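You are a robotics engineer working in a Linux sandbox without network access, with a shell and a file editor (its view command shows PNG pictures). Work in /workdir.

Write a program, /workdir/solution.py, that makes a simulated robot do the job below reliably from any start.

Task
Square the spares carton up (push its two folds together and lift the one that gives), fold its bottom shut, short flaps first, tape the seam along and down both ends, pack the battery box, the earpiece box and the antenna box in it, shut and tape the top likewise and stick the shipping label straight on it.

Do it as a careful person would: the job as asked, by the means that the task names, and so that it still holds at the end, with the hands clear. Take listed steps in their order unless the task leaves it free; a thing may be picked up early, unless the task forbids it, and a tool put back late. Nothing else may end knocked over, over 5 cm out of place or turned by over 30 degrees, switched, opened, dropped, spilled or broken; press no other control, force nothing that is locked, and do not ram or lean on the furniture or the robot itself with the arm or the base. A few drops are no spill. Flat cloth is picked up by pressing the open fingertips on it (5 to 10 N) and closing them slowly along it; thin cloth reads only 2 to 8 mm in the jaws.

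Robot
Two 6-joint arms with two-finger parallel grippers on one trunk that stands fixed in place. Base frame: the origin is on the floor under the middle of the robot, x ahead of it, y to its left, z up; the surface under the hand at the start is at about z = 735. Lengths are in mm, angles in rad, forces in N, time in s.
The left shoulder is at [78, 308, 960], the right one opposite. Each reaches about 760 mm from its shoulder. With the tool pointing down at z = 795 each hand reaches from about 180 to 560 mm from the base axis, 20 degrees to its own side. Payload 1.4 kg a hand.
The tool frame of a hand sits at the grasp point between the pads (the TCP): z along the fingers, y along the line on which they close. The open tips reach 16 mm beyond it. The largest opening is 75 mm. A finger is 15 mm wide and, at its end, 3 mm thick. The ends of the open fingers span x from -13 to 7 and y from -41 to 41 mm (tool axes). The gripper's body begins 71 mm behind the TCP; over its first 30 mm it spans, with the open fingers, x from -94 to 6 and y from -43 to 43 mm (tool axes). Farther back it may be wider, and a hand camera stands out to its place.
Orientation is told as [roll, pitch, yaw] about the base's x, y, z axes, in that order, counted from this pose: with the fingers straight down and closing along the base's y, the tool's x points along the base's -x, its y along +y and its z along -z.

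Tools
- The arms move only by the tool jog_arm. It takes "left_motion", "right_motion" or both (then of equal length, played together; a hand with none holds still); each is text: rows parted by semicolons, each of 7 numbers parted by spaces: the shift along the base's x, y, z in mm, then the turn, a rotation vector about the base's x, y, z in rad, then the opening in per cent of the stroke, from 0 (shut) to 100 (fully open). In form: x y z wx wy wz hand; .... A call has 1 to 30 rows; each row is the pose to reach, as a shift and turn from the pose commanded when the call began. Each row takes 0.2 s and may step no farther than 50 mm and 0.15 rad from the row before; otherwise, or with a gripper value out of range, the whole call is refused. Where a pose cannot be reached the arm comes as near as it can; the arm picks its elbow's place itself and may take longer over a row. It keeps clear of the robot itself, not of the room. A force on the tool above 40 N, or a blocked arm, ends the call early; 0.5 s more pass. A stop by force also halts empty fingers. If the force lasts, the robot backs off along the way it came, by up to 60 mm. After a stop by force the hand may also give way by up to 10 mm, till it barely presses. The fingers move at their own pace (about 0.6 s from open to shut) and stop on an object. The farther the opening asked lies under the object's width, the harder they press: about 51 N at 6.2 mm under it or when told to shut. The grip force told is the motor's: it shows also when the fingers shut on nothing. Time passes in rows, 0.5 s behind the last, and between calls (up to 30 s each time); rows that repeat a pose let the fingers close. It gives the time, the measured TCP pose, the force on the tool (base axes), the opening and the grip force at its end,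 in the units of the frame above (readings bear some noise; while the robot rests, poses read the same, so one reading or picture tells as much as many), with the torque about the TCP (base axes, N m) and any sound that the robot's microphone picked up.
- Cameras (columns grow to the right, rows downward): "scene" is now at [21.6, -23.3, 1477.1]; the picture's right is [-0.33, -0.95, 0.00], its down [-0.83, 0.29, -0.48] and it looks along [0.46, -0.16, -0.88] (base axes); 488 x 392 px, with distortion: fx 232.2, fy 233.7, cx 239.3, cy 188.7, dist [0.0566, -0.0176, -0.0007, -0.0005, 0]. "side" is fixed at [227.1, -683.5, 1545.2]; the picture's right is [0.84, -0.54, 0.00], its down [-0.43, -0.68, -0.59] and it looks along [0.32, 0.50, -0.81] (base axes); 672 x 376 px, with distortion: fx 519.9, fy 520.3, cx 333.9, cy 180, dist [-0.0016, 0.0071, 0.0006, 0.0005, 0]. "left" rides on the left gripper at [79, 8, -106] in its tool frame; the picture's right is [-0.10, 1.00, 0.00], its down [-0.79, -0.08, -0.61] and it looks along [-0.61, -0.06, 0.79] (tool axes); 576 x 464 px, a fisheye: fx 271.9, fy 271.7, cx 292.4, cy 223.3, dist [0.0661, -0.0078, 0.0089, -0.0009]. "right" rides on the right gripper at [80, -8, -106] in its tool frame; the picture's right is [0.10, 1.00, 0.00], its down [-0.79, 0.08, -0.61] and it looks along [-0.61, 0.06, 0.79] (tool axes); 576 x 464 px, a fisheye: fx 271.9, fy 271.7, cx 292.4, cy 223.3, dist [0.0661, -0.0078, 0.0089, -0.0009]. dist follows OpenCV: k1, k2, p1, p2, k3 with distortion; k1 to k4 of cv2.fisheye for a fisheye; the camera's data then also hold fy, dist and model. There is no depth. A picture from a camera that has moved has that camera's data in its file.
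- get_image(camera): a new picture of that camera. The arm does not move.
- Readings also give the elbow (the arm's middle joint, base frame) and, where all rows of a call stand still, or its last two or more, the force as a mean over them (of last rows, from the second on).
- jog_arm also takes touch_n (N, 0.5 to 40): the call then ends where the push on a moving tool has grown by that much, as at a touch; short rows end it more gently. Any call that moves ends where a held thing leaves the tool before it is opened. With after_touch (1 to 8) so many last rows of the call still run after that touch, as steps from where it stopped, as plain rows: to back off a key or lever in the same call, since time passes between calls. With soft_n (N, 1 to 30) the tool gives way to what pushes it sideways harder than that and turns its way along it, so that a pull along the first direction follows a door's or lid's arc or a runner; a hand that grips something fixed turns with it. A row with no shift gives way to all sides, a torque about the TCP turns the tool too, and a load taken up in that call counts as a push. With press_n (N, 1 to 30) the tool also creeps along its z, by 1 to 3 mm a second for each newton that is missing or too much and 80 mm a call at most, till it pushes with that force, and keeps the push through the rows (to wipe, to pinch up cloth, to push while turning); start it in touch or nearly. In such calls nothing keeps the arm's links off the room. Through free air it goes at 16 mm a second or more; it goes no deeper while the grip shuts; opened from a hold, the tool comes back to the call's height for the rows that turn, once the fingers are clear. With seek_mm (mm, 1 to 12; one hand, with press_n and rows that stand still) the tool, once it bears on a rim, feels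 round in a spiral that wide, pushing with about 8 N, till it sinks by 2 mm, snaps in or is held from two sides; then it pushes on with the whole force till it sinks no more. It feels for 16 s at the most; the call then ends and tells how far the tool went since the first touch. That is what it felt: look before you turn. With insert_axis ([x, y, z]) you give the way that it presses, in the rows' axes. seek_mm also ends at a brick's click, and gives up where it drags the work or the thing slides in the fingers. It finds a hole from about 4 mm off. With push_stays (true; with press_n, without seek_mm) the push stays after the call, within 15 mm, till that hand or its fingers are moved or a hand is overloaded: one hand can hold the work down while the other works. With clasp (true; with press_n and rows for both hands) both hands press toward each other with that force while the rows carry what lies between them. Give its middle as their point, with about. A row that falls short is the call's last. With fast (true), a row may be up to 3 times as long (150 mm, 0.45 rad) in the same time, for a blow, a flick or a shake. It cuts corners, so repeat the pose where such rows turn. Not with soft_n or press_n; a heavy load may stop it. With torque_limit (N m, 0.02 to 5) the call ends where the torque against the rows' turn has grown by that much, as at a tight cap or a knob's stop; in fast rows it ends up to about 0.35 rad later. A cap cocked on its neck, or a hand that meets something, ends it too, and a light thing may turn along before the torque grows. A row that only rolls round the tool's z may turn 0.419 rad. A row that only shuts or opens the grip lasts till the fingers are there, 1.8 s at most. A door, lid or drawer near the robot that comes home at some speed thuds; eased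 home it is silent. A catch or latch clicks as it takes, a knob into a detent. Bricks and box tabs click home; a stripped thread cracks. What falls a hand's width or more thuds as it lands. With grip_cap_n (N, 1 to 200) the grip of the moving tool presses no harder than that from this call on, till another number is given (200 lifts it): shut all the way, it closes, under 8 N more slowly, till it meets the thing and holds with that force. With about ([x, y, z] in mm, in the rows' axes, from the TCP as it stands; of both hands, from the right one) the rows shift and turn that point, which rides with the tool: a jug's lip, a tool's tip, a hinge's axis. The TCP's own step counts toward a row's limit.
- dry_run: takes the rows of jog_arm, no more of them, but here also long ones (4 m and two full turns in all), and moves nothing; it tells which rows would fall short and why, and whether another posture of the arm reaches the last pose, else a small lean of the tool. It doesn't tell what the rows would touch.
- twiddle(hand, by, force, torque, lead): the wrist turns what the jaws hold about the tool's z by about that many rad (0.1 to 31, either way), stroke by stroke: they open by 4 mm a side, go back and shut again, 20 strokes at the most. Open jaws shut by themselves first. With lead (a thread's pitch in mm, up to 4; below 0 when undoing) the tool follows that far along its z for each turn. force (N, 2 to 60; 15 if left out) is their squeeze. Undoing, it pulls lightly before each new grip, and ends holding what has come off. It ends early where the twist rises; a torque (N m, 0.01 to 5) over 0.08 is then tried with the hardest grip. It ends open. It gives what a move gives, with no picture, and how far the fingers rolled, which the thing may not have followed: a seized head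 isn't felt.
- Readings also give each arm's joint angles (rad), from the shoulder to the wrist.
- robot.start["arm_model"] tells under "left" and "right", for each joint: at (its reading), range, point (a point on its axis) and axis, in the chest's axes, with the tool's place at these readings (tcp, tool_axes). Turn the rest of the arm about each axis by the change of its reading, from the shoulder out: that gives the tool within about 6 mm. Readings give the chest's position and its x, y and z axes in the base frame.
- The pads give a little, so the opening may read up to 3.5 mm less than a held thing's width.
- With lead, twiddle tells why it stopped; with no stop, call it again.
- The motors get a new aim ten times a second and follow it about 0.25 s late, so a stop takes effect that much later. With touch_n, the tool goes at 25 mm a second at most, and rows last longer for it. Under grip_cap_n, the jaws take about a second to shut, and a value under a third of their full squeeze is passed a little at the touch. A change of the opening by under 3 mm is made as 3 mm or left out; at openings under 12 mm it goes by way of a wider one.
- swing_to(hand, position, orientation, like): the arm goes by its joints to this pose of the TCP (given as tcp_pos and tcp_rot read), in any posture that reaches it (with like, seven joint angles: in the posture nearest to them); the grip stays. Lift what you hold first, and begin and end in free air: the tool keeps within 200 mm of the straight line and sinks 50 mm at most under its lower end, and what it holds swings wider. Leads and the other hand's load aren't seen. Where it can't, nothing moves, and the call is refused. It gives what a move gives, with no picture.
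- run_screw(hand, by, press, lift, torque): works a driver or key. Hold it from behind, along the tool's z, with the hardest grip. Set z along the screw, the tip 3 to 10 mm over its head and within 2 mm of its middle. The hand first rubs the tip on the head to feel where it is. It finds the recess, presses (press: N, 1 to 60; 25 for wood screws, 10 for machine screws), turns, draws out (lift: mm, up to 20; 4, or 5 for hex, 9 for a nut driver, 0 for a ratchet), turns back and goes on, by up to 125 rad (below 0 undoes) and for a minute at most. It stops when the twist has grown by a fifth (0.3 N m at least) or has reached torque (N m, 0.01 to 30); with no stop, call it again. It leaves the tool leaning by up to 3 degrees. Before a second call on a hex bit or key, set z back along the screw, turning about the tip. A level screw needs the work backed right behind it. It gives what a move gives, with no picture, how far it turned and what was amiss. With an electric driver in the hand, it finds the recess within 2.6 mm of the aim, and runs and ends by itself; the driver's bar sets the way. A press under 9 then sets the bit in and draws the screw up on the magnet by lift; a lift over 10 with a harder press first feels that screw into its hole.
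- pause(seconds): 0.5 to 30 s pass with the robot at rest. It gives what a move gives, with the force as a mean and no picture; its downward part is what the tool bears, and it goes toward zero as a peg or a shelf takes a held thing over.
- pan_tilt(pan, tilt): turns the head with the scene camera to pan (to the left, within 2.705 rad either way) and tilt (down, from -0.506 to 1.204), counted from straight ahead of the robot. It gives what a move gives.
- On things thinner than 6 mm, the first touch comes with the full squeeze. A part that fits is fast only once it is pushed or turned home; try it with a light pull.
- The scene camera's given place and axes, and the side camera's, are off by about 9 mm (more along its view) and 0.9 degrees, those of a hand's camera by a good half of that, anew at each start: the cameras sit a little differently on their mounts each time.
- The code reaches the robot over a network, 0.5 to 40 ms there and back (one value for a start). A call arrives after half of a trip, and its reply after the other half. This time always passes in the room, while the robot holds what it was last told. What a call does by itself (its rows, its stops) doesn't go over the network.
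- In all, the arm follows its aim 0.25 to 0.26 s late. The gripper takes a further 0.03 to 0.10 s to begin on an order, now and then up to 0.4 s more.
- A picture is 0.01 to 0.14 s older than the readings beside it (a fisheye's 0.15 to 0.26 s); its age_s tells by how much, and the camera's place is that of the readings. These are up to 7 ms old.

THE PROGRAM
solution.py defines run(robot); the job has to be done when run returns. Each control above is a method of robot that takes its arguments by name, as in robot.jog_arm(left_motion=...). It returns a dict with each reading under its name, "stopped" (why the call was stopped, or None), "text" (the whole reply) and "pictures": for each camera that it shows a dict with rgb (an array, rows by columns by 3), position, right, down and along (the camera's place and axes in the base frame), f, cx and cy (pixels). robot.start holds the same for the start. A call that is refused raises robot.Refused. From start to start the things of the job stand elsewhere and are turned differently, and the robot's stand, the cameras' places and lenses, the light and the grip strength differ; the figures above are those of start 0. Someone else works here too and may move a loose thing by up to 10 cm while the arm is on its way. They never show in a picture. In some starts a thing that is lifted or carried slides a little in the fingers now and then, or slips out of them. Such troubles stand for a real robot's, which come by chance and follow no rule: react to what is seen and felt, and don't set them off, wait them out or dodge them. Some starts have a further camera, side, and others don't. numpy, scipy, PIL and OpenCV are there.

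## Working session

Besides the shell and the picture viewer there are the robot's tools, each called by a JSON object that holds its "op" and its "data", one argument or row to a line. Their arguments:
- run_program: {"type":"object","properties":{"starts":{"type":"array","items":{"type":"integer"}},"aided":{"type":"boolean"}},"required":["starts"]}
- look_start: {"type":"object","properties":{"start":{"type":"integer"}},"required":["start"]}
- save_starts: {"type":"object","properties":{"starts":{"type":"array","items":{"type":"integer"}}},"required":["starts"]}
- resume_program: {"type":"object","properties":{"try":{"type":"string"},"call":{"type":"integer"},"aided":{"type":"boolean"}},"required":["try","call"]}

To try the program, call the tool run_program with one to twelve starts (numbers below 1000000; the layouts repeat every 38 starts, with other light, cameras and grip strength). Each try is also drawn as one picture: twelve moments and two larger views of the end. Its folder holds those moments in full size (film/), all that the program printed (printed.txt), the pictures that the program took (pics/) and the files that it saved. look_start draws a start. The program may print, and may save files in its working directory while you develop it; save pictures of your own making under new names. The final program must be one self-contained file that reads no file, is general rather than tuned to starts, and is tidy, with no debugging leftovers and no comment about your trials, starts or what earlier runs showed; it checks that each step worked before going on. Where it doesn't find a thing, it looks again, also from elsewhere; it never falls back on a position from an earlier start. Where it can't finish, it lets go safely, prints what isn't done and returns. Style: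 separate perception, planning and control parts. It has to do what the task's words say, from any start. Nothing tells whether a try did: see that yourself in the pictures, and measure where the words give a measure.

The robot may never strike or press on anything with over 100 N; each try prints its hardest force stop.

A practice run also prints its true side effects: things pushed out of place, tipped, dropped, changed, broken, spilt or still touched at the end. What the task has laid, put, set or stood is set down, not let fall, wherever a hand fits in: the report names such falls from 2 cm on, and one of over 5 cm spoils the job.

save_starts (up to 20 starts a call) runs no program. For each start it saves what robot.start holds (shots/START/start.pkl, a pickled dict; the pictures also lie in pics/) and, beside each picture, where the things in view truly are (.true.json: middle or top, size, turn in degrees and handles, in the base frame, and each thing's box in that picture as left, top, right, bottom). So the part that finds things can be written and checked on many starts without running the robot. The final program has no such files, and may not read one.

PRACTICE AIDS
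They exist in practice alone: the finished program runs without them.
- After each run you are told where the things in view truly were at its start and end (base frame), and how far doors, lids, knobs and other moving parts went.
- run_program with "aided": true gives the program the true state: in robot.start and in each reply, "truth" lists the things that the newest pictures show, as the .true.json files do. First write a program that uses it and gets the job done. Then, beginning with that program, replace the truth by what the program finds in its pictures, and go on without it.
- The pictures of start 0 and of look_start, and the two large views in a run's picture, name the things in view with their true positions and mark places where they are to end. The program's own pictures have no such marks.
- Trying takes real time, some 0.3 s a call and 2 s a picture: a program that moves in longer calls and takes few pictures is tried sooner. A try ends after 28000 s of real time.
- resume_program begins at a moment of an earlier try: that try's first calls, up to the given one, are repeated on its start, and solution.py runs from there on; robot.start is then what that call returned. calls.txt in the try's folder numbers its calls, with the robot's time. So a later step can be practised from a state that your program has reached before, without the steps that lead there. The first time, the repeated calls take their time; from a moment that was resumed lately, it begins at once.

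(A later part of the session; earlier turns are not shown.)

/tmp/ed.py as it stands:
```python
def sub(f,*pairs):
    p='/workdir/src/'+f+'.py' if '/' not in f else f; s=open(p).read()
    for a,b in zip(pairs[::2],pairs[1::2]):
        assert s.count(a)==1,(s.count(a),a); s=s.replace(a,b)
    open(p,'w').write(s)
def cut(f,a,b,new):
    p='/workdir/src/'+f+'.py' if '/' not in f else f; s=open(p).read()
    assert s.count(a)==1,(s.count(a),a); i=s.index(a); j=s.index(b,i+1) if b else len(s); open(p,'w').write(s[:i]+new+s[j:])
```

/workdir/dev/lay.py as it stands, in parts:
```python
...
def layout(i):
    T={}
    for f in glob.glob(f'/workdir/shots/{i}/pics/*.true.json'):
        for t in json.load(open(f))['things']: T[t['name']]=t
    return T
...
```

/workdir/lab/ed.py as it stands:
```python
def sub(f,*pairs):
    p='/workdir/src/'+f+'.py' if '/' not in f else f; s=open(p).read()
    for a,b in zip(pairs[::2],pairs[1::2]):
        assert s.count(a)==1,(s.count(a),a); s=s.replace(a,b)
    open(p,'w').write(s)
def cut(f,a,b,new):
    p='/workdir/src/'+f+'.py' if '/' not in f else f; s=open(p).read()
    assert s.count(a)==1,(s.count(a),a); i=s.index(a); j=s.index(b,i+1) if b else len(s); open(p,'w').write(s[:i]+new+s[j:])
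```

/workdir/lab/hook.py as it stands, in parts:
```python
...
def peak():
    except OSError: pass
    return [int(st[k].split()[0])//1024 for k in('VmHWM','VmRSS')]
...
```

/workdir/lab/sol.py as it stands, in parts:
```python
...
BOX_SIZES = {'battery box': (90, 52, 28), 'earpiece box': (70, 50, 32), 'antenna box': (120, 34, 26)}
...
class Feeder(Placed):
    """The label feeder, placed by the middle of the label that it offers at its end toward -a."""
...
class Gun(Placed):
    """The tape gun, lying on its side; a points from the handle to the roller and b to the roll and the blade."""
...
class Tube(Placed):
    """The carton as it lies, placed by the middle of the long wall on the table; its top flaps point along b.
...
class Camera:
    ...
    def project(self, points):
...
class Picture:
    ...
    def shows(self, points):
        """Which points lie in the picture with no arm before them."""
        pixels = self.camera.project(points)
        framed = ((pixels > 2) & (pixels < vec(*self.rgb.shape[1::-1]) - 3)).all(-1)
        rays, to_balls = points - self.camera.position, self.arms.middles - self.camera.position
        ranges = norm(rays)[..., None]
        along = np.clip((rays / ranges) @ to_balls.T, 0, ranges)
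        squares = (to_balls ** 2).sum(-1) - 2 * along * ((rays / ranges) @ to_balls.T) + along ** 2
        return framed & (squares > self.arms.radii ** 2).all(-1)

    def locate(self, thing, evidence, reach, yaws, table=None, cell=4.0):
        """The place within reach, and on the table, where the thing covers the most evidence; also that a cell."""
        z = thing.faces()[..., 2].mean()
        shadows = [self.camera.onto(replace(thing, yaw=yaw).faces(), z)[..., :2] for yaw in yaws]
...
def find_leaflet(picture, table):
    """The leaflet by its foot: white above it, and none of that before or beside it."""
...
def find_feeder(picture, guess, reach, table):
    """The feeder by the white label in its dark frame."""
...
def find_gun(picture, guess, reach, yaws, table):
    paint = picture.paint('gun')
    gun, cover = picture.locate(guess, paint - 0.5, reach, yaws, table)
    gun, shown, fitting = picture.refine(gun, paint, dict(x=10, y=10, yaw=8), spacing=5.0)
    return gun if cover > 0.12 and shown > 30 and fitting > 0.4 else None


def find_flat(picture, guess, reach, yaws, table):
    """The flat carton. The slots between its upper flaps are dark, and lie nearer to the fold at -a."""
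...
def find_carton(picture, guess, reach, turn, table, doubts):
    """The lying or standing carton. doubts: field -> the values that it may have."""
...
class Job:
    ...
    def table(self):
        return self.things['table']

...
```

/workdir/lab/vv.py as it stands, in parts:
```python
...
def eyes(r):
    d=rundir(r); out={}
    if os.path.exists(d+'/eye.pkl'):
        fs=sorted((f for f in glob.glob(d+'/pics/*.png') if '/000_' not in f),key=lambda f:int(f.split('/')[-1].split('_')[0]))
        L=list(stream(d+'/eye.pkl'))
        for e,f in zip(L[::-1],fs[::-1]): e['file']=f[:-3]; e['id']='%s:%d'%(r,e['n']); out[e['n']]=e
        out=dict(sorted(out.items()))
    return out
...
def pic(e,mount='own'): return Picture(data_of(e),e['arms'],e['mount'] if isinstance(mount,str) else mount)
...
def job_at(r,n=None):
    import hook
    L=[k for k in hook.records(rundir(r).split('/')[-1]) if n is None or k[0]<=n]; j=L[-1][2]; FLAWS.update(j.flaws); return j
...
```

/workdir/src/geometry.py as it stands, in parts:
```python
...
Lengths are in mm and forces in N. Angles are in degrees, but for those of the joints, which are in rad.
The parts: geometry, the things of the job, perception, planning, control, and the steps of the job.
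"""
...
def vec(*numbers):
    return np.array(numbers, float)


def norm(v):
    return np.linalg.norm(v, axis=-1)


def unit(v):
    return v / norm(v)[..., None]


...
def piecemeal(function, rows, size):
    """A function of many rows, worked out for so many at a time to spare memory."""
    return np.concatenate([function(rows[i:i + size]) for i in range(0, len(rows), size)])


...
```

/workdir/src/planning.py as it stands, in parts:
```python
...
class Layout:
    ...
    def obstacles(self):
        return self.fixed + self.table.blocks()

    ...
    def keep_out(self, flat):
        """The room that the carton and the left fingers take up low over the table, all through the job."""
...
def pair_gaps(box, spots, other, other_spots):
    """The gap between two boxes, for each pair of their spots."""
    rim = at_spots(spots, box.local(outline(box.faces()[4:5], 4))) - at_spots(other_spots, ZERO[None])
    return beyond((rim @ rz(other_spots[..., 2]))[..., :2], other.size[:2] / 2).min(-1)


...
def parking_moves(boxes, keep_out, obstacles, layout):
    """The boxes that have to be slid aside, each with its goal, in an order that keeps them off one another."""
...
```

```bash
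cd /workdir && sed -n 200,530p src/planning.py
```

```text
    middle, leftward = vec(Tube.WALL / 2, 0, 11), EY @ flat.toward(goal, 0.5).R
    spread = leftward * min(150, 105 / max(abs(leftward[1]), 0.1))
    return dragging_ways(flat, goal, {'left': middle + spread, 'right': middle - spread}, obstacles)


def shut_dragging_ways(carton, goal, obstacles):
    points = {'left': vec(-85, 45, 4), 'right': vec(70, -45, 4)}
    return dragging_ways(carton, goal, points, obstacles, 30 + 30 * cos(carton.front))


def moving_poses(thing, goal, points, R, hover, lift=0):
    """For n holds in a thing's own axes: over it, on it, the stations CARRYING, down at the goal, and over that."""
    stations = [(0, hover), (0, 0), *product(np.linspace(0, 1, CARRYING.stop - 2), [lift]), (1, 0), (1, hover)]
    stations = [(thing.toward(goal, share), up) for share, up in stations]
    return (np.stack([there.world(points) + up * EZ for there, up in stations], 1),
            np.stack([there.R @ R for there, _ in stations], 1))


def opening_for(box, obstacles):
    """How far the fingers open to take a box: less where something stands close beside it."""
    sides = box.world(grid((-20, 0, 20), box.size[1] * vec(-0.5, 0.5), [30]).T)
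    gap = min((obstacle.gap(sides).min() for obstacle in obstacles), default=np.inf)
    return min(100, (box.size[1] + np.clip(gap - 3, 12, 26)) / STROKE)


def box_holding_way(box, p, R, obstacles, liking=0.0):
    """The best of n ways for the left hand that start over a box and on it. The tips may graze its neighbours."""
    opening, obstacles = opening_for(box, obstacles), lowered(obstacles, 14)
    tool = tool_balls(opening)
    tool[tool[:, 2] > -40, 3] -= 7
    limit = room_ease(p[:, :2], R[:, :2], tool, obstacles)
    return best_way('left', p, R, tool_balls(opening - 45), obstacles, np.minimum(limit, 0.6), liking)


def sliding_way(box, goal, obstacles):
    """The left hand takes a box by its sides and slides it to the goal."""
    along, tilt, lean, turn, roll = grid((-0.25, 0, 0.25), range(-50, 51, 10), (-10, 0, 10), (-14, 0, 14), (0, 180))
    held = rz(turn) @ rx(lean) @ attitude(tilt, 0, roll)
    points = np.outer(along, box.size[0] * EX) + 13 * EZ - TIP * held[..., 2]
    liking = -np.abs([along / 5, tilt / 1000, lean / 60, turn / 120]).sum(0)
    return box_holding_way(box, *moving_poses(box, goal, points, held, 50), obstacles, liking)


def box_dragging_way(box, goal, obstacles):
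    """The left fingertips bear on a box's top and take it to the goal."""
    p, R = moving_poses(box, goal, box.size[2] * EZ - TIP * PRESSING[..., 2], PRESSING, 40)
    stations = [0, 1, *CARRYING, -1]
    return best_way('left', p[:, stations], R[:, stations], SHUT_HAND, obstacles, ENOUGH, -PRESSING[:, 2, 2])


def towing_way(carton, goal, obstacles):
    """The left hand pinches the back flap, which stands up, and takes the carton along by it."""
    along, tilt, lean = grid(range(-100, -39, 15), (45, 55, 65), carton.back * vec(1, 0.5))
    points = np.outer(along, EX) + (HALF_WIDE - 2) * EY + rx(carton.back) @ vec(0, 0, 66)
    return best_way('left', *moving_poses(carton, goal, points, rx(lean) @ attitude(tilt, 0), 45), tool_balls(60),
                    obstacles, liking=lean / 30 - np.abs(along + 70) / 60 - np.abs(tilt - 55) / 30)


# ----------------------------------------------------------------------------------------------------------------------
# Squaring the carton up and standing it on its top flaps

RAISING = (  # the wall's angle, the push between the hands, how far the tip lags under the fold, the hand's lean
    (2, 24, 3, 0), (4, 24, 3, 0), (7, 24, 3, 0), (11, 22, 3, 0), (22, 14, 8, 0), (32, 8, 10, 0), (45, 5, 14, 0.1),
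    (60, 3, 18, 0.2), (75, 2, 20, 0.3), (90, 2, 20, 0.3))
TIPPING = (  # the tilt of the carton, that of the pinched flap, the share of the way, the height, the lifting force
    (0, -20, 0, 0, 0), (10, -12, 0.1, 0, 0.5), (25, -8, 0.35, 2, 0.5), (40, -6, 0.6, 5, 0.7), (55, -5, 0.85, 8, 1),
    (65, -4, 1, 8, 1), (65, -3, 1, 0, 0), (73, -2, 1, 0, 0), (81, -1, 1, 0, -0.3), (89, -1, 1, 0, -0.5))


def raising_rows(angle, effort, misses):
    """The rows of RAISING from this angle on. After a miss the fingers try another slant."""
    columns = np.transpose(RAISING)
    rows = [[np.interp(angle, columns[0], column) for column in columns]] + [row for row in RAISING if row[0] > angle]
    return rows * vec(1, effort, 1, 1) - vec(0, 0, 0, 0.05 * (misses % 3))


def fold_span(angle):
    """From the fold that stays on the table to the one that rises, in the tube's axes."""
    return vec(2 * Tube.HALF_FLOOR + Tube.WALL * cos(angle), 0, Tube.WALL * sin(angle))


def backing_aim(tube, out, up, lean=0.7, push=None):
    """The left fingertips at the fold that stays on the table; they slant so as to meet the lower layer."""
    return tip_aim(tube.at(-Tube.HALF_FLOOR - out, 0, up), rz(10) @ frame(lean * tube.a - EZ, -tube.b), 0, push)


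def raising_aim(tube, angle, out, lag, lean=0.0, push=None):
    """The right fingertips at the fold that rises; they stand so as to meet the upper layer."""
    tip = tube.world(fold_span(angle) + vec(out - Tube.HALF_FLOOR, 0, 2 - lag))
    fingers = (0.16 - 1.5 * lean) * tube.a + (0.05 + angle / 360) * tube.b - EZ
    return tip_aim(tip, frame(fingers, -tube.b), 0, push)


def overfolding_aim(tube, angle, force=0.0, down=0.0):
    """The right fingertips on the outside of the raised wall."""
    along, outward = cos(angle) * tube.a + sin(angle) * EZ, sin(angle) * tube.a - cos(angle) * EZ
    tip = tube.at(Tube.HALF_FLOOR) + 150 * along + 4 * outward
    return tip_aim(tip, frame(0.3 * tube.b - 0.35 * tube.a - EZ, -tube.b), 0, -force * outward - down * EZ)


def way_through(hand, aims, tool, obstacles):
    return best_way(hand, np.array([[a.p for a in aims]]), np.array([[a.R for a in aims]]), tool, obstacles)


def squaring_ways(tube, obstacles):
    left = [backing_aim(tube, 25, 60), backing_aim(tube, 25, 2), backing_aim(tube, 3, 3, 1.5)]
    right = [raising_aim(tube, 0, 25, -60), raising_aim(tube, 0, 25, 0), raising_aim(tube, 45, 8, 14, 0.1),
             raising_aim(tube, 90, 10, 20, 0.3), overfolding_aim(tube, 133)]
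    return [way_through(hand, aims, SHUT_HAND, lowered(obstacles, 20)) for hand, aims in zip(HANDS, (left, right))]


def squaring_line(tube, obstacles):
    """The tube, shifted so that its middle line lies where the hands have room to push, and the score of that."""
    def rated(across):
        line = tube.shifted(across * tube.b)
        return line, min(ENOUGH, (33 - abs(across)) / 20, *(way.score for way in squaring_ways(line, obstacles)))

    return max(map(rated, (0, -10, 10, -20, -30)), key=lambda pair: pair[1])


def tube_nudging_way(tube, obstacles):
    """The fingertips push the near end of the right side, which turns the carton's bottom toward the left hand."""
    return pressing_way('right', tube.world(grid((150, 118, 85), [-100], [40]).T),
                        obstacles + tube.shifted(-62 * tube.a).blocks())


def tipping_frames(tube, goal):
    """For each row of TIPPING, the tube's lower far edge, about which it tips, and its axes."""
    start, end = tube.at(0, 133), vec(goal.x, goal.y, TABLE) - 89 * goal.b
    return [(start + (end - start) * share + up * EZ, tube.toward(goal, share).R @ rx(-tilt))
            for tilt, _, share, up, _ in TIPPING]


def tipping_way(tube, goal, obstacles):
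    """The left hand pinches the upper bottom flap: before it, on it, through TIPPING, and clear above it."""
    along, turn, roll = grid(range(-90, 41, 20), range(-80, 61, 10), (0, 180))
    held = rz(turn) @ frame(EY, -EX) @ rz(roll)
    hinge = np.c_[along, np.full_like(along, -181), np.full_like(along, 176)]
    frames = tipping_frames(tube, goal)
    p = [edge + (hinge + rx(row[1]) @ vec(0, -66, 0)) @ axes.T for (edge, axes), row in zip(frames, TIPPING)]
    R = [axes @ rx(row[1]) @ held for (_, axes), row in zip(frames, TIPPING)]
    on = frames[0][0] + (hinge - 66 * EY) @ tube.R.T
    clear = np.minimum(42 / cos(turn), (along + 140) / np.maximum(-sin(turn), 0.1))[:, None] + 10
    p = np.stack([on - clear * (tube.R @ held)[..., 2] + 8 * EZ, on, *p, p[-1] - clear * R[-1][..., 2] + 10 * EZ], 1)
    R = np.stack([R[0], R[0], *R, R[-1]], 1)
    limit = room_ease(p[:, 1:2], R[:, 1:2], HAND_BALLS, replace(tube, angle=90).blocks()) + 0.3
    return best_way('left', p, R, tool_balls(10), obstacles, np.minimum(limit, 0.7), -np.abs(along + 20) / 300)


# ----------------------------------------------------------------------------------------------------------------------
# Folding flaps

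SHORT_FOLD = vec(0, 0, 12, 25, 38, 52, 67, 76, 84, 95, 110, 128, 143, 156)
ON_TIPS = 7                                             # from this station on, the fingertips bear on the flap
LONG_FOLD = vec(0, 0, 10, 20, 32, 45, 57, 70, 82, 92)
SPLAY = -16


def folding_way(hand, carton, side, angles, turned, choices, obstacles, liking=0.0):
    """Shut fingers lie across a flap's edge from inside and bear it down; then they turn and go on with their tips.

    choices: rows of the place along the crease, the first and last tilt, and the first and last heading from outward.
    """
    middle, axes, _ = carton.crease(side)
    outward, crease = axes[:, 0], axes[:, 1]
    place, tilt0, tilt1, off0, off1 = choices[:, :, None]
    R = attitude(tilt0 + (tilt1 - tilt0) * turned, heading(outward) + off0 + (off1 - off0) * turned)
    along, outside = (ry(-angles) @ EZ) @ axes.T, (ry(-angles) @ EX) @ axes.T
    slant = R[..., 2] @ crease
    over = np.clip((R[..., 2] * outside).sum(-1) / np.sqrt(1 - slant ** 2), 0, 1)[..., None]
    place = place + 23 * slant[:, :1] / np.sqrt(1 - slant[:, :1] ** 2)
    edge = middle + 2 * EZ + place[..., None] * crease + FLAP * along
    spare = 11 * ramp(angles, 95, 143)[:, None]          # the carton may slide away under a deep fold
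    tips = edge - (23 * np.sqrt(1 - over ** 2) + spare) * along + (23 * over + 6) * outside
    tips[:, 0] += 25 * EZ
    return tip_way(hand, tips, R, SHUT_HAND, obstacles, liking=liking)


def short_folding_way(carton, side, obstacles):
    place, tilt0, tilt1, off, kept = grid((-20, 0, 20), (66, 70), (20, 30), range(-20, 21, 10), (0, 0.5, 1))
    deep = replace(carton, **{other: 130 for other in SHORT_FLAPS if getattr(carton, other) > 45})
    return folding_way('right', carton, side, SHORT_FOLD, np.interp(SHORT_FOLD, (67, 76, 110), (0, 0.66, 1)),
                       np.array([place, tilt0, tilt1, off, off * kept]), obstacles + deep.blocks(without=[side]),
                       tilt0 / 10 + tilt1 / 100 - np.abs(off) / 150)


def long_folding_way(carton, side, obstacles):
    choices = grid((-85, -65, -45, -25), (66, 70, 74, 78), (30, 40, 50), (30, 40, 50, 60), (0, 0.5, 1))
    steep = np.tan(np.radians(choices[1])) * sin(choices[3]) > np.tan(np.radians(58))
    place, tilt0, tilt1, off, kept = choices[:, steep]
    sign = -SIDES[side][1]
    parts = [carton.body().sunk(14)] + ([carton.flap('front')] if side == 'back' else [])
    choices = np.array([sign * place, tilt0, tilt1, sign * (90 - off), sign * (90 - off * kept)])
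    return folding_way('left', carton, side, LONG_FOLD, ramp(LONG_FOLD, 50, 90), choices, obstacles + parts)


def splaying_way(carton, side, obstacles):
    """The left hand pinches a long flap that leans inward, bends it outward and brings it back upright."""
    (along, tilt), outward, lean = grid(range(-100, -39, 15), (45, 55, 65)), SIDES[side], getattr(carton, side)
    turns = rx(outward[1] * vec(lean, lean, -8, SPLAY, -8, -1))
    points = along[:, None, None] * EX + (HALF_WIDE - 2) * outward + turns @ vec(0, 0, 66)
    points[:, 0] += 45 * EZ
    return best_way('left', carton.world(points), carton.R @ turns @ attitude(tilt, 0)[:, None], tool_balls(60),
                    obstacles, liking=-np.abs(along + 70) / 60 - np.abs(tilt - 55) / 30)


def flap_holding_way(carton, folding, obstacles):
    """The right fingertips come down on the right short flap, clear of the left hand's way with the back flap."""
    flaps = [carton.flap('front')] + [replace(carton, back=angle).flap('back') for angle in (0, 45, 70)]
    return pressing_way('right', carton.at(75, -30, -8)[None], obstacles + flaps + [folding.balls(SHUT_HAND, 10)], 60)


# ----------------------------------------------------------------------------------------------------------------------
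# Taping

ROLLER_RADIUS = 13.0
TAPING = (  # the roller's place along the seam and above the rim, and the gun's lean
    (175, -48, 12), (137, -48, 14), (137, 0, 18), (116, 22, 20), (50, 17, 35), (-30, 17, 38),
    (-85, 17, 42), (-150, 20, 42), (-150, -8, 43), (-150, -48, 44), (-137, -48, 31), (-180, 50, 35))
TAPING_GRASP = attitude(18, 0, 180)                     # tool axes in the gun's axes


def gun_balls(grasp, grip=Gun.GRIP):
    return np.c_[(Gun.BALLS[:, :3] - grip) @ grasp, Gun.BALLS[:, 3]]


def gun_way(gun, obstacles):
    """Over the gun's handle and on it, in the grasp for taping."""
    grip = gun.world(Gun.GRIP)
    return best_way('right', np.array([[grip + 70 * EZ, grip]]), gun.R @ TAPING_GRASP, tool_balls(60),
                    lowered(obstacles, 20))


def gun_moving_way(gun, goal, obstacles):
    """The right hand takes the gun by its handle and carries it low over the table."""
    tilts, back = grid((20, 28, 36, 44), (0, 25, 50, 80))
    p, R = moving_poses(gun, goal, Gun.GRIP - np.outer(back, EX), attitude(tilts, 0), 55, 25)
    return best_way('right', p, R, tool_balls(60), lowered(obstacles, 20), 0.5, -tilts / 200 - back / 150)


def gun_nudging_way(gun, obstacles):
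    """The fingertips push the end of the handle to the left, which turns the gun."""
    pivot = gun.world(Gun.BALANCE)
    beside = gun.world(Gun.HANDLE + vec(-40, -35, -4)) - pivot
    return pressing_way('right', pivot + rz(vec(0, -12, -24)) @ beside, obstacles + gun.blocks()[1:])


def roller_aim(carton, grasp, along, up, lean, across=0.0, push=None):
    """The gun stands on its roller, square to the seam, and leans by its handle toward the left end."""
    axes = carton.R @ np.column_stack([(sin(lean), 0, -cos(lean)), (cos(lean), 0, sin(lean)), -EY])
    return Aim(carton.at(along, across, up) + axes @ (Gun.GRIP - Gun.ROLLER), axes @ grasp, 0, push)


def taping_way(carton, obstacles, stations=TAPING):
    aims = [roller_aim(carton, TAPING_GRASP, *station) for station in stations]
    return way_through('right', aims, tool_balls(30, gun_balls(TAPING_GRASP)), obstacles)


def holding_way(carton, tips, R, grip, stations, obstacles, liking):
    """The left hand comes down on the carton's top, out of the way of the right arm at these stations."""
    tips = carton.world(tips)[:, None] + vec(70, 35, 0)[:, None] * EZ
    p, R = tips - TIP * R[:, None, :, 2], np.repeat(R[:, None], 3, 1)
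    middles, radii = arm_balls('left', solve('left', p[:, -1], R[:, -1])[0], tool_balls(grip))
    radii = radii + np.r_[[25] * 9, [18] * 3, [8] * (len(radii) - 12)]
    other = taping_way(carton, [], stations).balls(tool_balls(30, gun_balls(TAPING_GRASP)))
    limit = np.minimum((other.gap(middles) - radii).min(-1) / 30, room_ease(p, R, HAND_BALLS, [carton.body()])) + 0.5
    return best_way('left', p, R, tool_balls(grip), obstacles, limit, liking)


def seam_holding_way(carton, obstacles):
    """Open fingers hold one long flap each, while the tape is started."""
    along, tilt = grid((-78, -70), (55, 60, 65))
    return holding_way(carton, np.c_[along, 0 * along, 0 * along + 10], carton.R @ attitude(tilt, 0), 100, TAPING[:5],
                       obstacles, -np.abs(tilt - 60) / 20)


def side_holding_way(carton, obstacles):
    """Shut fingers bear on the back of the top, so that the carton stands the roller's push on its left end."""
    along, tilt, toward = grid((-45, -30, -10, 10, 40), (60, 70, 78), range(-120, -30, 10))
    return holding_way(carton, np.c_[along, 0 * along + 66, 0 * along + 10], attitude(tilt, toward), 0, TAPING[6:],
                       obstacles, -np.abs(along + 30) / 200)


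def taping_ways(carton, obstacles):
    return (way(carton, obstacles) for way in (taping_way, seam_holding_way, side_holding_way))


# ----------------------------------------------------------------------------------------------------------------------
# Turning the carton over

TALL_HALF = vec(HALF_LONG, HALF_WIDE, 92.5)             # with one end's flaps folded and the other's straight
CLASP = vec(0, -66, 72.5)                               # from its middle to the line that the fingertips clasp
ROLLING = (  # the roll, the share of the way, the shift along b, the height over the table, the downward push
    (0, 0, 0, 0, 0), (12, 0, 0, 0, 0), (25, 0, 0, 0, 0), (40, 0.2, 0, 3, 0), (56, 0.6, 0, 14, 0), (56, 1, -40, 10, 0),
    (56, 1, -40, 0, 0.7), (57, 1, 10, 0, 1), (60, 1, 55, 0, 1), (68, 1, 85, 0, 0.5), (76, 1, 105, 0, 0),
    (85, 1, 85, 0, 0), (90, 1, 0, 0, 0), (90, 1, 0, 0, 4), (100, 1, 27, 0, 4), (110, 1, 54, 0, 4), (120, 1, 80, 0, 3),
    (135, 1, 112, 0, 1), (150, 1, 132, 0, 0), (165, 1, 142, 0, 0), (180, 1, 144, 0, 0.5))
ON_SIDE = 12                                            # at this row the carton lies on its side
HAND_CORNERS = np.r_[grid((-94, -44, 6), (-43, 43), (-71, -101), [0]).T,
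                     vec((99, 0, -106, 0), (79, -25, -100, 0), (79, 25, -100, 0))]


def rolling_blocks(carton, goal):
    """The carton at each row of ROLLING."""
    start, end = carton.at(0, CLASP[1]) * vec(1, 1, 0), goal.at(0, -85) * vec(1, 1, 0)
    blocks = []
    for roll, share, shift, up, _ in ROLLING:
        axes = carton.toward(goal, share).R @ rx(-roll)
        height = TABLE + up + np.abs(axes[2]) @ TALL_HALF
        clasped = start + (end - start) * share + shift * goal.b
        blocks.append(Block((clasped - axes @ CLASP) * vec(1, 1, 0) + height * EZ, axes, TALL_HALF))
    return blocks


def clasping_way(hand, blocks, obstacles):
    """Shut fingers press on an end wall with their flank, which grips, while the carton rolls between them."""
    inward = TOWARD_MIDDLE[hand] * EX
    pitch, reach, roll = grid(range(-90, 91, 6), (0.48, 0.53, 0.58, 0.63), np.r_[-20:21:10, 160:201:10])
    held = rx(pitch) @ attitude(np.degrees(np.arcsin(reach)), heading(inward), roll + 90)
    held = held[(np.abs(inward @ held)[:, 1] > 0.77) | (held[:, 2, 2] < -0.75)]
    R = np.stack([frame(EZ, block.R[:, 0]) @ held for block in blocks])
    p = np.array([block.middle + block.R @ (CLASP - 126 * inward) for block in blocks])[:, None] - 13 * R[..., 2]
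    limit = [2 * room_ease(p[i, :, None], R[i, :, None], HAND_CORNERS, [block]) for i, block in enumerate(blocks)]
    return gliding_way(hand, p, R, lowered(obstacles, 12), np.array(limit))


# ----------------------------------------------------------------------------------------------------------------------
# Packing

GRASP_TILT, GRIP_HEIGHT, FROM_END = 33.0, 11.0, 30.0    # the hold on a box: near its middle, so that it hangs level
HOVER = 1030.0                                          # from this height a box clears the flaps, however it hangs
```

```bash
cd /workdir && sed -n 530,854p src/planning.py
```

```text
HOVER = 1030.0                                          # from this height a box clears the flaps, however it hangs
ENTRY, NEAREST = 62.0, 42.0                             # the fingertips along the carton, with room for the camera
FAR_END = 52.0                                          # beyond this, a box is in the way of the short flaps
INNER_LANE, OUTER_LANE = 22.0, 45.0                     # across the carton


def box_grasps(box, spots, tilt=GRASP_TILT):
    """For each spot of the box, two ways round: the poses over it and on it, as (2 n, 2, 3) and (2 n, 2, 3, 3)."""
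    spots = (spots[:, None] + vec((0, 0, 0), (0, 0, 180))).reshape(-1, 3)
    tips = at_spots(spots, vec(box.size[0] / 2 - FROM_END, 0, GRIP_HEIGHT) + vec((-22, 0, 70), ZERO))
    R = np.repeat(attitude(tilt, spots[:, 2])[:, None], 2, 1)
    return tips - TIP * R[..., 2], R


def grasping_way(box, obstacles):
    """The hold for packing, with the hand tilted a little more or less if need be."""
    ways = (box_holding_way(box, *box_grasps(box, box.spot[None], GRASP_TILT + more), obstacles)
            for more in (0, 6, -5, 12))
    return max(ways, key=lambda way: min(way.score, 0.2))


def laying_aims(box, way):
    """Lays a box back where it was taken, in an arc about its near end, so that it lies flat even if it hung."""
    onward = unit(way.R[1][:, 2] * vec(1, 1, 0))
    return [Aim(way.p[1] + (box.size[0] - FROM_END + 10) * ((cos(angle) - 1) * onward + sin(angle) * EZ), way.R[1])
            for angle in range(75, -1, -15)]


def packing_aim(carton, along, across, z, grip=None, push=None):
    """The left fingertips in or over the open carton. The hand tilts to reach high, and leans away from a near wall."""
    lean = 16 * np.sign(across) * ramp(abs(across), INNER_LANE + 9, OUTER_LANE)
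    R = carton.R @ rx(lean) @ attitude(np.interp(z, (800, HOVER), (GRASP_TILT, 56)), 0)
    return tip_aim(carton.at(along, across, z - carton.rim), R, grip, push)


def packing_way(carton, obstacles):
    stations = [(ENTRY, 0, z) for z in (HOVER, 950, 880, 800)] + [(NEAREST, side * OUTER_LANE, 758) for side in (-1, 1)]
    return way_through('left', [packing_aim(carton, *s) for s in stations], tool_balls(60), lowered(obstacles, 14))


# ----------------------------------------------------------------------------------------------------------------------
# Labelling

LABEL_LANE, LABEL_GRIP = 43.0, -42.0                    # across the carton's top; the fingertips along the label
PEELING = (  # the fingertips along the label and above it, and the change of the hand's tilt
    (-85, 5, 0), (-60, -4, 0), (LABEL_GRIP, -4, 0), (-55, -1, -1), (-80, 4, -4), (-110, 11, -7), (-140, 26, -10),
    (-140, 96, -10))
LAYING = (  # the fingertips along the carton and above its rim, and the hand's tilt
    (-30, 110, 72), (-30, 65, 72), (-33, 50, 72), (-37, 35, 70), (-41, 22, 66), (LABEL_GRIP, 12, 62),
    (LABEL_GRIP, 16, 62), (-62, 21, 62), (-120, 36, 62))


def labelling_ways(feeder, carton, obstacles):
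    """The ways through PEELING and LAYING for one hold on the label, with the jaws closing up and down."""
    ways = []
    for tilt, askew, roll in product((70, 75, 80), (0, -12, 12, -24, 24, -36, 36), (90, -90)):
        along, up, change = np.transpose(PEELING)
        tips = feeder.world(np.c_[along, 0 * along, FEEDER_TOP - TABLE + up])[None]
        R = feeder.R @ attitude(tilt + change, askew, roll)
        peeling = tip_way('left', tips, R, tool_balls(30), obstacles + [carton.body()])
        along, up, tilts = np.transpose(LAYING)
        tips = carton.world(np.c_[along, 0 * along + LABEL_LANE, up])[None]
        laying = tip_way('left', tips, carton.R @ attitude(tilts, askew, roll), SHUT_HAND, obstacles + feeder.blocks())
        liking = min(peeling.score, laying.score, 0.5) - abs(askew) / 200 - (tilt - 70) / 100 + 0.01 * (roll > 0)
        ways.append((liking, peeling, laying))
    return max(ways, key=lambda way: way[0])[1:]


# ======================================================================================================================
# Planning: where on the table each step is done
# ======================================================================================================================


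def choose(candidates, scores):
    """The first candidate whose scores are all good enough, or else the one whose worst score is best."""
    best, best_score = None, -np.inf
    for candidate in candidates:
        score = ENOUGH
        for part in scores(candidate):
            score = min(score, part)
            if score <= best_score:
                break
        else:
            best, best_score = candidate, score
            if score >= ENOUGH:
                break
    return best


def around(thing, xs, ys, yaws, weight=5.0):
    """The thing with these shifts and turns, the least changed first."""
    changes = sorted(product(xs, ys, yaws), key=lambda change: norm(vec(*change) * vec(1, 1, weight)))
    return [replace(thing, x=thing.x + x, y=thing.y + y, yaw=thing.yaw + yaw) for x, y, yaw in changes]


def room(things, blocks):
    """The least gap between these things and the blocks."""
    points = np.concatenate([outline(thing.faces()) for thing in things])
    return min((block.gap(points).min() for block in blocks), default=999.0)


def swept(*stops):
    return [a.toward(b, share) for a, b in zip(stops, stops[1:]) for share in (0.25, 0.5, 0.75, 1)]


class Layout:
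    """The spots for the steps, chosen for the arms' reach and for the things that must stay where they are."""

    def __init__(self, table, fixed, gun, flat):
        self.table, self.fixed, self.home, self.start = table, fixed, gun, flat
        self.back = choose(around(gun, (0, -12, -24), (0, 8, 16), (0, -6, -12, -18), 2), self.back_scores)
        shifts = range(-60, 181, 20), range(-20, 221, 20)
        near = around(Gun(table.x + 170, table.y - 890, 42), *shifts, (-9, -5, 0, 8))
        self.ready = choose(near, self.ready_scores)
        self.aside = choose([self.ready] + around(replace(near[0], yaw=15), *shifts, (-15, 0, 15)), self.aside_scores)
        self.early = fixed + self.aside.blocks()        # what stands about while the carton lies
        usual = Tube(450, min(-110, table.y - 440), -90)
        near = around(usual, range(-45, 121, 15), range(-100, 101, 20), (-10, -5, 0, 10))
        self.flat = choose([flat] * (abs(flat.yaw + 90) < 12) + near, self.flat_scores)
        self.stop = self.next_stop(flat)
        self.fixed = self.early + self.ready.blocks()
        aside = np.clip(table.y - 300, -75, 0)          # where the boxes have little room, the work moves right
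        shifts, turns = (range(-40, 121, 20), range(-120, 61, 15)), (-10, -5, 0, 5)
        self.standing = choose(around(Carton(450, -120 + 0.7 * aside, -57), *shifts, turns), self.standing_scores)
        usual = Carton(430, -115, -60, RIM_UPRIGHT)
        self.packing = choose(around(usual, *shifts, (-12, -6, 0, 6, 12)), self.packing_scores)
        self.rolling, self.taping = Carton(460, -120 + 0.7 * aside, -56).shut(), {}
        for rim in (RIM_BOTTOM_UP, RIM_UPRIGHT):
            usual = Carton(490, -145 + 0.5 * aside, -41, rim)
            near = around(usual, range(-80, 41, 20), range(-100, 61, 20), range(-20, 11, 5))
            self.taping[rim] = choose(near, self.taping_scores)
        self.rolling = choose(around(self.rolling, *shifts, turns), self.rolling_scores)

    @property
    def obstacles(self):
        return self.fixed + self.table.blocks()

    def back_scores(self, gun):
        yield gun_moving_way(gun, gun, self.obstacles).score + 0.15

    def gun_scores(self, gun):
        yield (self.table.inside(gun.at(*Gun.BALANCE)) - 70) / 60
        yield room([self.home.toward(gun, share) for share in (0.5, 1)], self.fixed) / 40
        yield gun_moving_way(gun, gun, self.obstacles).score + 0.1
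        yield gun_moving_way(self.back, gun, self.obstacles).score + 0.35

    def ready_scores(self, gun):
        yield gun_way(gun, self.obstacles).score + 0.05
        yield from self.gun_scores(gun)

    def aside_scores(self, gun):
        yield room([gun], self.start.blocks()) / 40
        yield from self.gun_scores(gun)

    def flat_scores(self, tube):
        yield (self.table.inside(np.array([tube.at(-150), tube.at(320)])).min() - 50) / 60
        yield room([tube, replace(tube, angle=135)], self.early) / 40
        yield squaring_line(tube, self.early + self.table.blocks())[1]
        standing = Carton(max(450, self.table.x + 90), min(-120, tube.y + 30), -57)
        yield tipping_way(tube.shifted((-15, 14)), standing, self.early + self.table.blocks()).score + 0.15

    def carton_scores(self, carton):
        yield (self.table.inside(carton.origin) - 55) / 70
        yield room([carton], self.fixed) / 50

    def short_flap_scores(self, carton):
        yield short_folding_way(replace(carton, right=85, yaw=carton.yaw + 3), 'left', self.obstacles).score + 0.2
        yield short_folding_way(carton, 'right', self.obstacles).score + 0.15

    def standing_scores(self, carton):
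        yield from self.carton_scores(carton)
        yield from self.short_flap_scores(carton)
        yield tipping_way(self.flat, carton, self.obstacles).score + 0.2
        yield towing_way(carton, carton, self.obstacles).score

    def taping_scores(self, carton):
        yield from self.carton_scores(carton)
        yield room([carton], self.home.blocks()) / 50
        yield from (way.score + 0.1 for way in taping_ways(carton, self.obstacles))
        yield towing_way(carton, carton, self.obstacles).score + 0.1
        yield from (long_folding_way(carton, side, self.obstacles).score + 0.15 for side in LONG_FLAPS)

    def packing_scores(self, carton):
        yield from self.carton_scores(carton)
        yield (self.table.inside(carton.at(HALF_LONG, -165)) + 10) / 60
        yield packing_way(carton, self.obstacles).score + 0.1
        yield from self.short_flap_scores(carton)
        blocks = rolling_blocks(Carton(0, 0, 0).put(carton), carton)[5::3]
        yield room(blocks, self.fixed) / 50
        yield from (clasping_way(hand, blocks, self.obstacles).score + 0.2 for hand in HANDS)

    def rolling_scores(self, carton):
        yield from self.carton_scores(carton)
        blocks = rolling_blocks(carton, self.packing)[:6]
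        yield room(blocks, self.fixed) / 50
        yield from (clasping_way(hand, blocks[::2], self.obstacles).score + 0.2 for hand in HANDS)
        ways = shut_dragging_ways(self.taping[RIM_BOTTOM_UP], carton, self.obstacles)
        yield from (way.score + 0.2 for way in ways.values())

    def folding(self, carton, boxes):
        """Where to tow the carton so that the right hand can fold its short flaps."""
        def scores(spot):
            yield from self.carton_scores(spot)
            yield room([spot.body()], boxes) / 20
            yield from self.short_flap_scores(spot)
            yield towing_way(carton, spot, self.obstacles).score + 0.2

        usual = self.standing if carton.rim == RIM_BOTTOM_UP else self.packing
        return choose(around(usual, (-30, -15, 0, 15), (-15, 0, 15, 30), (-4, -8, -12)), scores)

    def filling(self, carton, boxes):
        """Where the carton is to stand so that the left hand can take the first of these boxes and put it in."""
        def hand_scores(spot):
            yield packing_way(spot, self.obstacles).score
            yield grasping_way(boxes[0], others + spot.blocks()).score + 0.3 - min(without_carton, 0.2)

        def scores(spot):
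            yield from self.carton_scores(spot)
            yield room([spot.body()], blocks) / 25
            yield from (score + 0.15 for score in hand_scores(spot))
            yield towing_way(carton, spot, self.obstacles).score + 0.3

        blocks = [box.blocks()[0] for box in boxes]
        others = self.obstacles + blocks[1:]
        without_carton = grasping_way(boxes[0], others).score
        if min(hand_scores(carton)) > 0.15:
            return carton
        return choose(around(self.packing, range(-75, 46, 15), range(-75, 76, 15), (-8, 0, 8, 16), 3), scores)

    def labelling(self, carton, ways):
        """Where the carton is to stand so that the left hand can take the label and lay it on."""
        def scores(spot):
            yield from self.carton_scores(spot)
            yield room([spot], self.home.blocks()) / 50
            yield from (way.score for way in ways(spot))
            yield from (way.score + 0.2 for way in shut_dragging_ways(carton, spot, self.obstacles).values())

        if min(way.score for way in ways(carton)) > 0.15:
            return carton
        return choose(around(carton, range(-120, 1, 40), range(-120, 1, 40), (-8, 0)), scores)

    def suits(self, flat):
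        """Whether the flat carton lies near enough to its spot."""
        least = min(ENOUGH, *self.flat_scores(self.flat)) - (0.45 if flat.near(self.flat, 10, 4) else 0.2)
        return flat.near(self.flat, 20, 6) and min(self.flat_scores(flat)) > max(least, -0.12)

    def suits_taping(self, carton):
        spot = self.taping[carton.rim]
        score = min(way.score for way in taping_ways(carton, self.obstacles))
        return carton.near(spot, 20, 6) or carton.near(spot, 35, 9) and score > 0.15

    def next_stop(self, flat):
        """Where to drag the flat carton next: to its spot, or half way if it would turn far or brush something."""
        def scores(stop):
            yield (self.table.inside(stop.at(Tube.WALL / 2)) - 60) / 60
            yield (room(swept(flat, stop, self.flat), self.early) + 10) / 40

        if abs(wrapped(flat.yaw - self.flat.yaw)) < 45 and room(swept(flat, self.flat), self.early) > 0:
            return self.flat
        return choose(around(flat.toward(self.flat, 0.5), range(-120, 41, 20), range(-60, 91, 30), [0]), scores)

    def keep_out(self, flat):
        """The room that the carton and the left fingers take up low over the table, all through the job."""
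        spots = [self.standing, self.taping[RIM_BOTTOM_UP], self.rolling, self.packing, self.taping[RIM_UPRIGHT]]
        cartons = [carton.body() for carton in [self.standing] + swept(*spots)]
        tubes = [tube.blocks()[0] for tube in swept(self.start, self.stop, self.flat)]
        flat, extra = (flat, 0) if self.suits(flat) else (self.flat, 6)
        leaning = [flat.block((-50, 0, 20), (100, Tube.HALF_DEEP, 20))]
        fingers = [squaring_ways(squaring_line(flat, self.early)[0], [])[0].balls(SHUT_HAND, extra),
                   self.packing.block((-135, 45, -80), (20, 40, 20))]
        return cartons + tubes + leaning + fingers + rolling_blocks(self.rolling, self.packing)[::2]


def box_gaps(box, spots, obstacles):
    """The least gap between the box and the obstacles, for each of its spots (x, y, yaw)."""
    rim = box.local(outline(box.faces()[4:], 5))
    return np.min([obstacle.gap(at_spots(spots, rim)).min(-1) for obstacle in obstacles], 0)


def pair_gaps(box, spots, other, other_spots):
    """The gap between two boxes, for each pair of their spots."""
    rim = at_spots(spots, box.local(outline(box.faces()[4:5], 4))) - at_spots(other_spots, ZERO[None])
    return beyond((rim @ rz(other_spots[..., 2]))[..., :2], other.size[:2] / 2).min(-1)


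def parking_ways(box, keep_out, obstacles, layout):
    """The best ways for a box, with their costs: to a spot out of the way, on the table, within reach and not far."""
    moves = grid(range(-360, 301, 15), range(-120, 301, 15), range(-60, 91, 30)).T
    middles = box.origin + moves * vec(1, 1, 0)
    inside, free = layout.table.inside(middles), np.all([part.gap(middles + 10 * EZ) > 5 for part in keep_out], 0)
    moves, inside = (values[(inside > 28) & free | ~moves.any(-1)] for values in (moves, inside))
    ways, moved = box.spot + moves[:, None] * np.linspace(0.15, 1, 6)[:, None], moves.any(-1)
    gaps, later = box_gaps(box, ways[:, -1], keep_out), lowered(layout.obstacles, 14) + layout.packing.blocks()
    grasp = ease('left', *box_grasps(box, ways[:, -1]), tool_balls(opening_for(box, [])), later).reshape(-1, 2).max(-1)
    lacks = (np.maximum(14 + 12 * moved - gaps, 0) + 5 * np.maximum(10 - gaps, 0)
             + 100 * np.maximum(0.15 + 0.2 * moved - grasp, 0) + 25 * (grasp < 0.05)
             + moved * (np.maximum(8 - box_gaps(box, ways, obstacles).min(-1), 0) + 0.3 * np.maximum(45 - inside, 0)))
    costs = norm(moves * vec(1, 1, 1.5)) + 100 * moved + 20 * lacks
    best = np.argsort(costs)[:150]
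    return ways[best], costs[best]


def parking_moves(boxes, keep_out, obstacles, layout):
    """The boxes that have to be slid aside, each with its goal, in an order that keeps them off one another."""
    ways, costs = zip(*(parking_ways(box, keep_out, obstacles, layout) for box in boxes))
    moved = [(way[:, -1] != box.spot).any(-1) for box, way in zip(boxes, ways)]

    def spread(values, *axes):
        return np.expand_dims(values.T if axes[0] > axes[-1] else values, tuple(set(range(len(boxes))) - set(axes)))

    def hindrance(i, j):
        """For box i moving before box j."""
        first = pair_gaps(boxes[i], ways[i], boxes[j], boxes[j].spot).min(-1)
        second = pair_gaps(boxes[j], ways[j], boxes[i], ways[i][:, None, -1:])
        wanted, gaps = 22 + 10 * (moved[i][:, None] | moved[j]), second[..., -1]
        lacks = 2 * (np.maximum(8 - first, 0)[:, None] + np.maximum(8 - second.min(-1), 0) + np.maximum(18 - gaps, 0))
        return spread(20 * (lacks + np.maximum(wanted - gaps, 0)), i, j)

    numbers = range(len(boxes))
    hindrances = {pair: hindrance(*pair) for pair in permutations(numbers, 2)}
    alone = sum(spread(costs[i], i) for i in numbers)
    totals = {order: alone + sum(map(hindrances.get, combinations(order, 2))) for order in permutations(numbers)}
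    order = min(totals, key=lambda order: totals[order].min())
    picks = np.unravel_index(totals[order].argmin(), alone.shape)
    return [(boxes[i], Box(*ways[i][picks[i], -1], boxes[i].name)) for i in order if moved[i][picks[i]]]
```

```bash
cd /workdir && export OMP_NUM_THREADS=1 PYTHONPATH=$PYTHONPATH:lab:tmp && python3 - <<'E'
from ed import *
sub('perception','''        """Which points lie in the picture with no arm before them."""
        pixels = self.camera.project(points)
        framed = ((pixels > 2) & (pixels < vec(*self.rgb.shape[1::-1]) - 3)).all(-1)
        rays, to_balls = points - self.camera.position, self.arms.middles - self.camera.position
        ranges = norm(rays)[..., None]
        along = np.clip((rays / ranges) @ to_balls.T, 0, ranges)
        squares = (to_balls ** 2).sum(-1) - 2 * along * ((rays / ranges) @ to_balls.T) + along ** 2
        return framed & (squares > self.arms.radii ** 2).all(-1)
''','''        """Which points lie in the picture with no arm before them."""
        def unhindered(rays):
            to_balls = self.arms.middles - self.camera.position
            nearest = unit(rays) @ to_balls.T
            along = np.clip(nearest, 0, norm(rays)[:, None])
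            return ((to_balls ** 2).sum(-1) - 2 * along * nearest + along ** 2 > self.arms.radii ** 2).all(-1)

        pixels = self.camera.project(points)
        framed = ((pixels > 2) & (pixels < vec(*self.rgb.shape[1::-1]) - 3)).all(-1)
        clear = piecemeal(unhindered, points.reshape(-1, 3) - self.camera.position, 10000)
        return framed & clear.reshape(framed.shape)
''')
sub('planning','''        second = pair_gaps(boxes[j], ways[j], boxes[i], ways[i][:, None, -1:])
''','''        second = piecemeal(partial(pair_gaps, boxes[j], ways[j], boxes[i]), ways[i][:, None, -1:], 25)
''')
sub('planning','''    numbers = range(len(boxes))
    hindrances''','''    def total(order):
        return alone + sum(map(hindrances.get, combinations(order, 2)))

    numbers = range(len(boxes))
    hindrances''')
sub('planning','''    totals = {order: alone + sum(map(hindrances.get, combinations(order, 2))) for order in permutations(numbers)}
    order = min(totals, key=lambda order: totals[order].min())
    picks = np.unravel_index(totals[order].argmin(), alone.shape)
''','''    order = min(permutations(numbers), key=lambda order: total(order).min())
    picks = np.unravel_index(total(order).argmin(), alone.shape)
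''')
E
grep -n "piecemeal" -A3 src/geometry.py; cat lab/vv.py; python3 lab/build.py
```

```text
132:def piecemeal(function, rows, size):
133-    """A function of many rows, worked out for so many at a time to spare memory."""
134-    return np.concatenate([function(rows[i:i + size]) for i in range(0, len(rows), size)])
135-
"""viewing runs"""
import sys,glob,json,pickle,os,io
sys.path.insert(0,'/workdir/lab')
import sol as S
from sol import *
from tru import *
from mont import mont
np.set_printoptions(precision=1,suppress=True,linewidth=200)
def rundir(r):
    a,*b=str(r).split('/'); return glob.glob('/workdir/runs/%03d_start%s'%(int(a),b[0] if b else '*'))[0]
def stream(f):
    f=open(f,'rb')
    while True:
        try: yield pickle.load(f)
        except EOFError: return
def eyes(r):
    d=rundir(r); out={}
    if os.path.exists(d+'/eye.pkl'):
        fs=sorted((f for f in glob.glob(d+'/pics/*.png') if '/000_' not in f),key=lambda f:int(f.split('/')[-1].split('_')[0]))
        L=list(stream(d+'/eye.pkl'))
        for e,f in zip(L[::-1],fs[::-1]): e['file']=f[:-3]; e['id']='%s:%d'%(r,e['n']); out[e['n']]=e
        out=dict(sorted(out.items()))
    return out
def data_of(e):
    f=e['file']; j=dict(e.get('data') or json.load(open(f+'json'))); FLAWS.update(e.get('flaws',{})); j['rgb']=cv2.imread(f+'png')[...,::-1].copy(); return j
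def pic(e,mount='own'): return Picture(data_of(e),e['arms'],e['mount'] if isinstance(mount,str) else mount)
def tr(e,name): return true_thing(S,e['truth'],name)
def draw(P,things=(),scale=2,box=None,points=(),paint=None):
    im=P.rgb.astype(np.uint8)[...,::-1] if paint is None else np.dstack([(255*np.clip(paint,0,1)).astype(np.uint8)]*3)
    im=cv2.resize(im,None,fx=scale,fy=scale,interpolation=cv2.INTER_CUBIC)
    dot=lambda p,c,r=4:cv2.circle(im,tuple((((p+.5)*scale-.5)*4).round().astype(int).tolist()),r,c,-1,cv2.LINE_AA,2)
    for t in things:
        if t is None or isinstance(t,str): continue
        F=t.faces(); (f,c,s),ac,ol=P.edges(F,7.); px=P.camera.project(F[f,c]*(1-s)+F[f,(c+1)%4]*s)
        for p,o in zip(px,ol): dot(p,(0,255,0) if o else (255,255,0))
    for p in points: dot(P.camera.project(np.array(p)),(255,0,255),6)
    if box is not None:
        if len(box)==2:
            c=P.camera.project(np.array(box[0])); r=box[1]; box=(c[0]-r,c[1]-r,c[0]+r,c[1]+r)
        x0,y0,x1,y1=[int(max(v,0)*scale) for v in box]; im=im[y0:y1,x0:x1]
    return im
def shot(i,cam='scene'):
    st=pickle.load(open(f'/workdir/shots/{i}/start.pkl','rb')); return st['pictures'][cam],st
if __name__=='__main__':
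    E=eyes(sys.argv[1]); ns=[int(x) for x in sys.argv[4:]]
    mont([draw(pic(E[n]),[t for k,t in E[n]['things'].items()],float(sys.argv[3])) for n in ns],'/tmp/v.png',int(sys.argv[2]),1,['%d %s'%(n,E[n]['who']) for n in ns])
def arms_of(st):
    A=Arms.__new__(Arms); A.state=st; A.loads=dict.fromkeys(HANDS,Load()); return A.balls(HANDS,13)
def shot_truth(i,cam='scene'): return {t['name']:t for t in json.load(open(glob.glob(f'/workdir/shots/{i}/pics/*{cam}.true.json')[0]))['things']}
def job_at(r,n=None):
    import hook
    L=[k for k in hook.records(rundir(r).split('/')[-1]) if n is None or k[0]<=n]; j=L[-1][2]; FLAWS.update(j.flaws); return j
def all_eyes(first=0):
    for d in sorted(glob.glob('/workdir/runs/*/eye.pkl')):
        r=d.split('/')[-2]
        if int(r[:3])>=first: yield from eyes('%d/%s'%(int(r[:3]),r.split('start')[1])).values()
_US={}
def upic(e):
    """picture with the camera's usual shade"""
    r=e['id'].split(':')[0]; k=(r,e['cam'])
    if k not in _US:
        L=[x for x in eyes(r).values() if x['cam']==e['cam']][:10]; _US[k]=np.median([pic(x).shade for x in L],0)
    return Picture(data_of(e),e['arms'],e['mount'],_US[k])
3082 lines; 0 long
unused globals: []
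```

```bash
cd /workdir && export OMP_NUM_THREADS=1 PYTHONPATH=$PYTHONPATH:lab:tmp && python3 - <<'E'
from ed import *
sub('geometry','for i in range(0, len(rows), size)])','for i in range(0, len(rows) or 1, size)])')
E
python3 lab/build.py; ls -d runs/133_*; cat > tmp/mem.py <<'E'
from vv import *
import hook,time
r=sys.argv[1]
E=eyes(r); j=job_at(r,75); 
def t(name,f):
    hook.peak(); t0=time.process_time(); r=f(); print(name,hook.peak(),'%.1fs'%(time.process_time()-t0),str(r)[:100]); return r
print(hook.peak())
flat=j.things['carton']; table=j.things['table']
e=[e for e in E.values() if e['n']<=12][-1]; P=pic(e)
t('leaflet',lambda:find_leaflet(P,table)); print(j.things.get('leaflet'))
t('feeder',lambda:find_feeder(P,Feeder(table.x + 350, table.y - 170, 0),200,table))
t('gun',lambda:find_gun(P,Gun(table.x + 210, table.y - 820, 0),200,range(-48,97,8),table))
t('flat',lambda:find_flat(P,Tube(table.x + 190, table.y - 430, -90),200,range(-180,0,6),table))
boxes=[j.things[n] for n in BOX_SIZES]
t('park',lambda:parking_moves(boxes,j.layout.keep_out(flat),j.arms.obstacles('table',*BOX_SIZES),j.layout))
e=[e for e in E.values() if 'see_standing' in e['who']][0]; P=pic(e); c=e['things']['carton']
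for reach in 120,260,400: t('carton',lambda:find_carton(P,c,reach,20,table,{}))
E
python3 tmp/mem.py 133/3033
```

```text
3082 lines; 0 long
unused globals: []
runs/133_start28
runs/133_start3015
runs/133_start3024
runs/133_start3025
runs/133_start3026
runs/133_start3027
runs/133_start3028
runs/133_start3029
runs/133_start3031
runs/133_start3033
runs/133_start34
runs/133_start5
[100, 100]
leaflet [225, 114] 0.4s Leaflet(x=828.7516108109974, y=-207.20870009230396, yaw=19.71069401668932)
Leaflet(x=828.7516108109974, y=-207.20870009230396, yaw=19.71069401668932)
feeder [134, 134] 0.0s Feeder(x=738.7567063993315, y=147.95376258177498, yaw=9.158119878802404)
gun [134, 134] 0.1s Gun(x=676.5646666267264, y=-543.306776852504, yaw=1.5666329363656293)
flat [134, 134] 0.1s Tube(x=522.7440772529181, y=-138.94471005058963, yaw=-90.6280012779017, angle=2.0)
park [361, 117] 3.7s [(Box(x=603.4401431960857, y=183.42164849280286, yaw=48.860309766624454, name='battery box', floor=7
carton [136, 136] 0.1s Carton(x=468.12304298812035, y=-133.3791459359823, yaw=-61.514066273422586, rim=920.0, skew=-2.60350
carton [141, 141] 0.1s Carton(x=468.12304298812035, y=-133.3791459359823, yaw=-61.514066273422586, rim=920.0, skew=-2.60350
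carton [141, 141] 0.1s Carton(x=468.12304298812035, y=-133.3791459359823, yaw=-61.514066273422586, rim=920.0, skew=-2.60350
```

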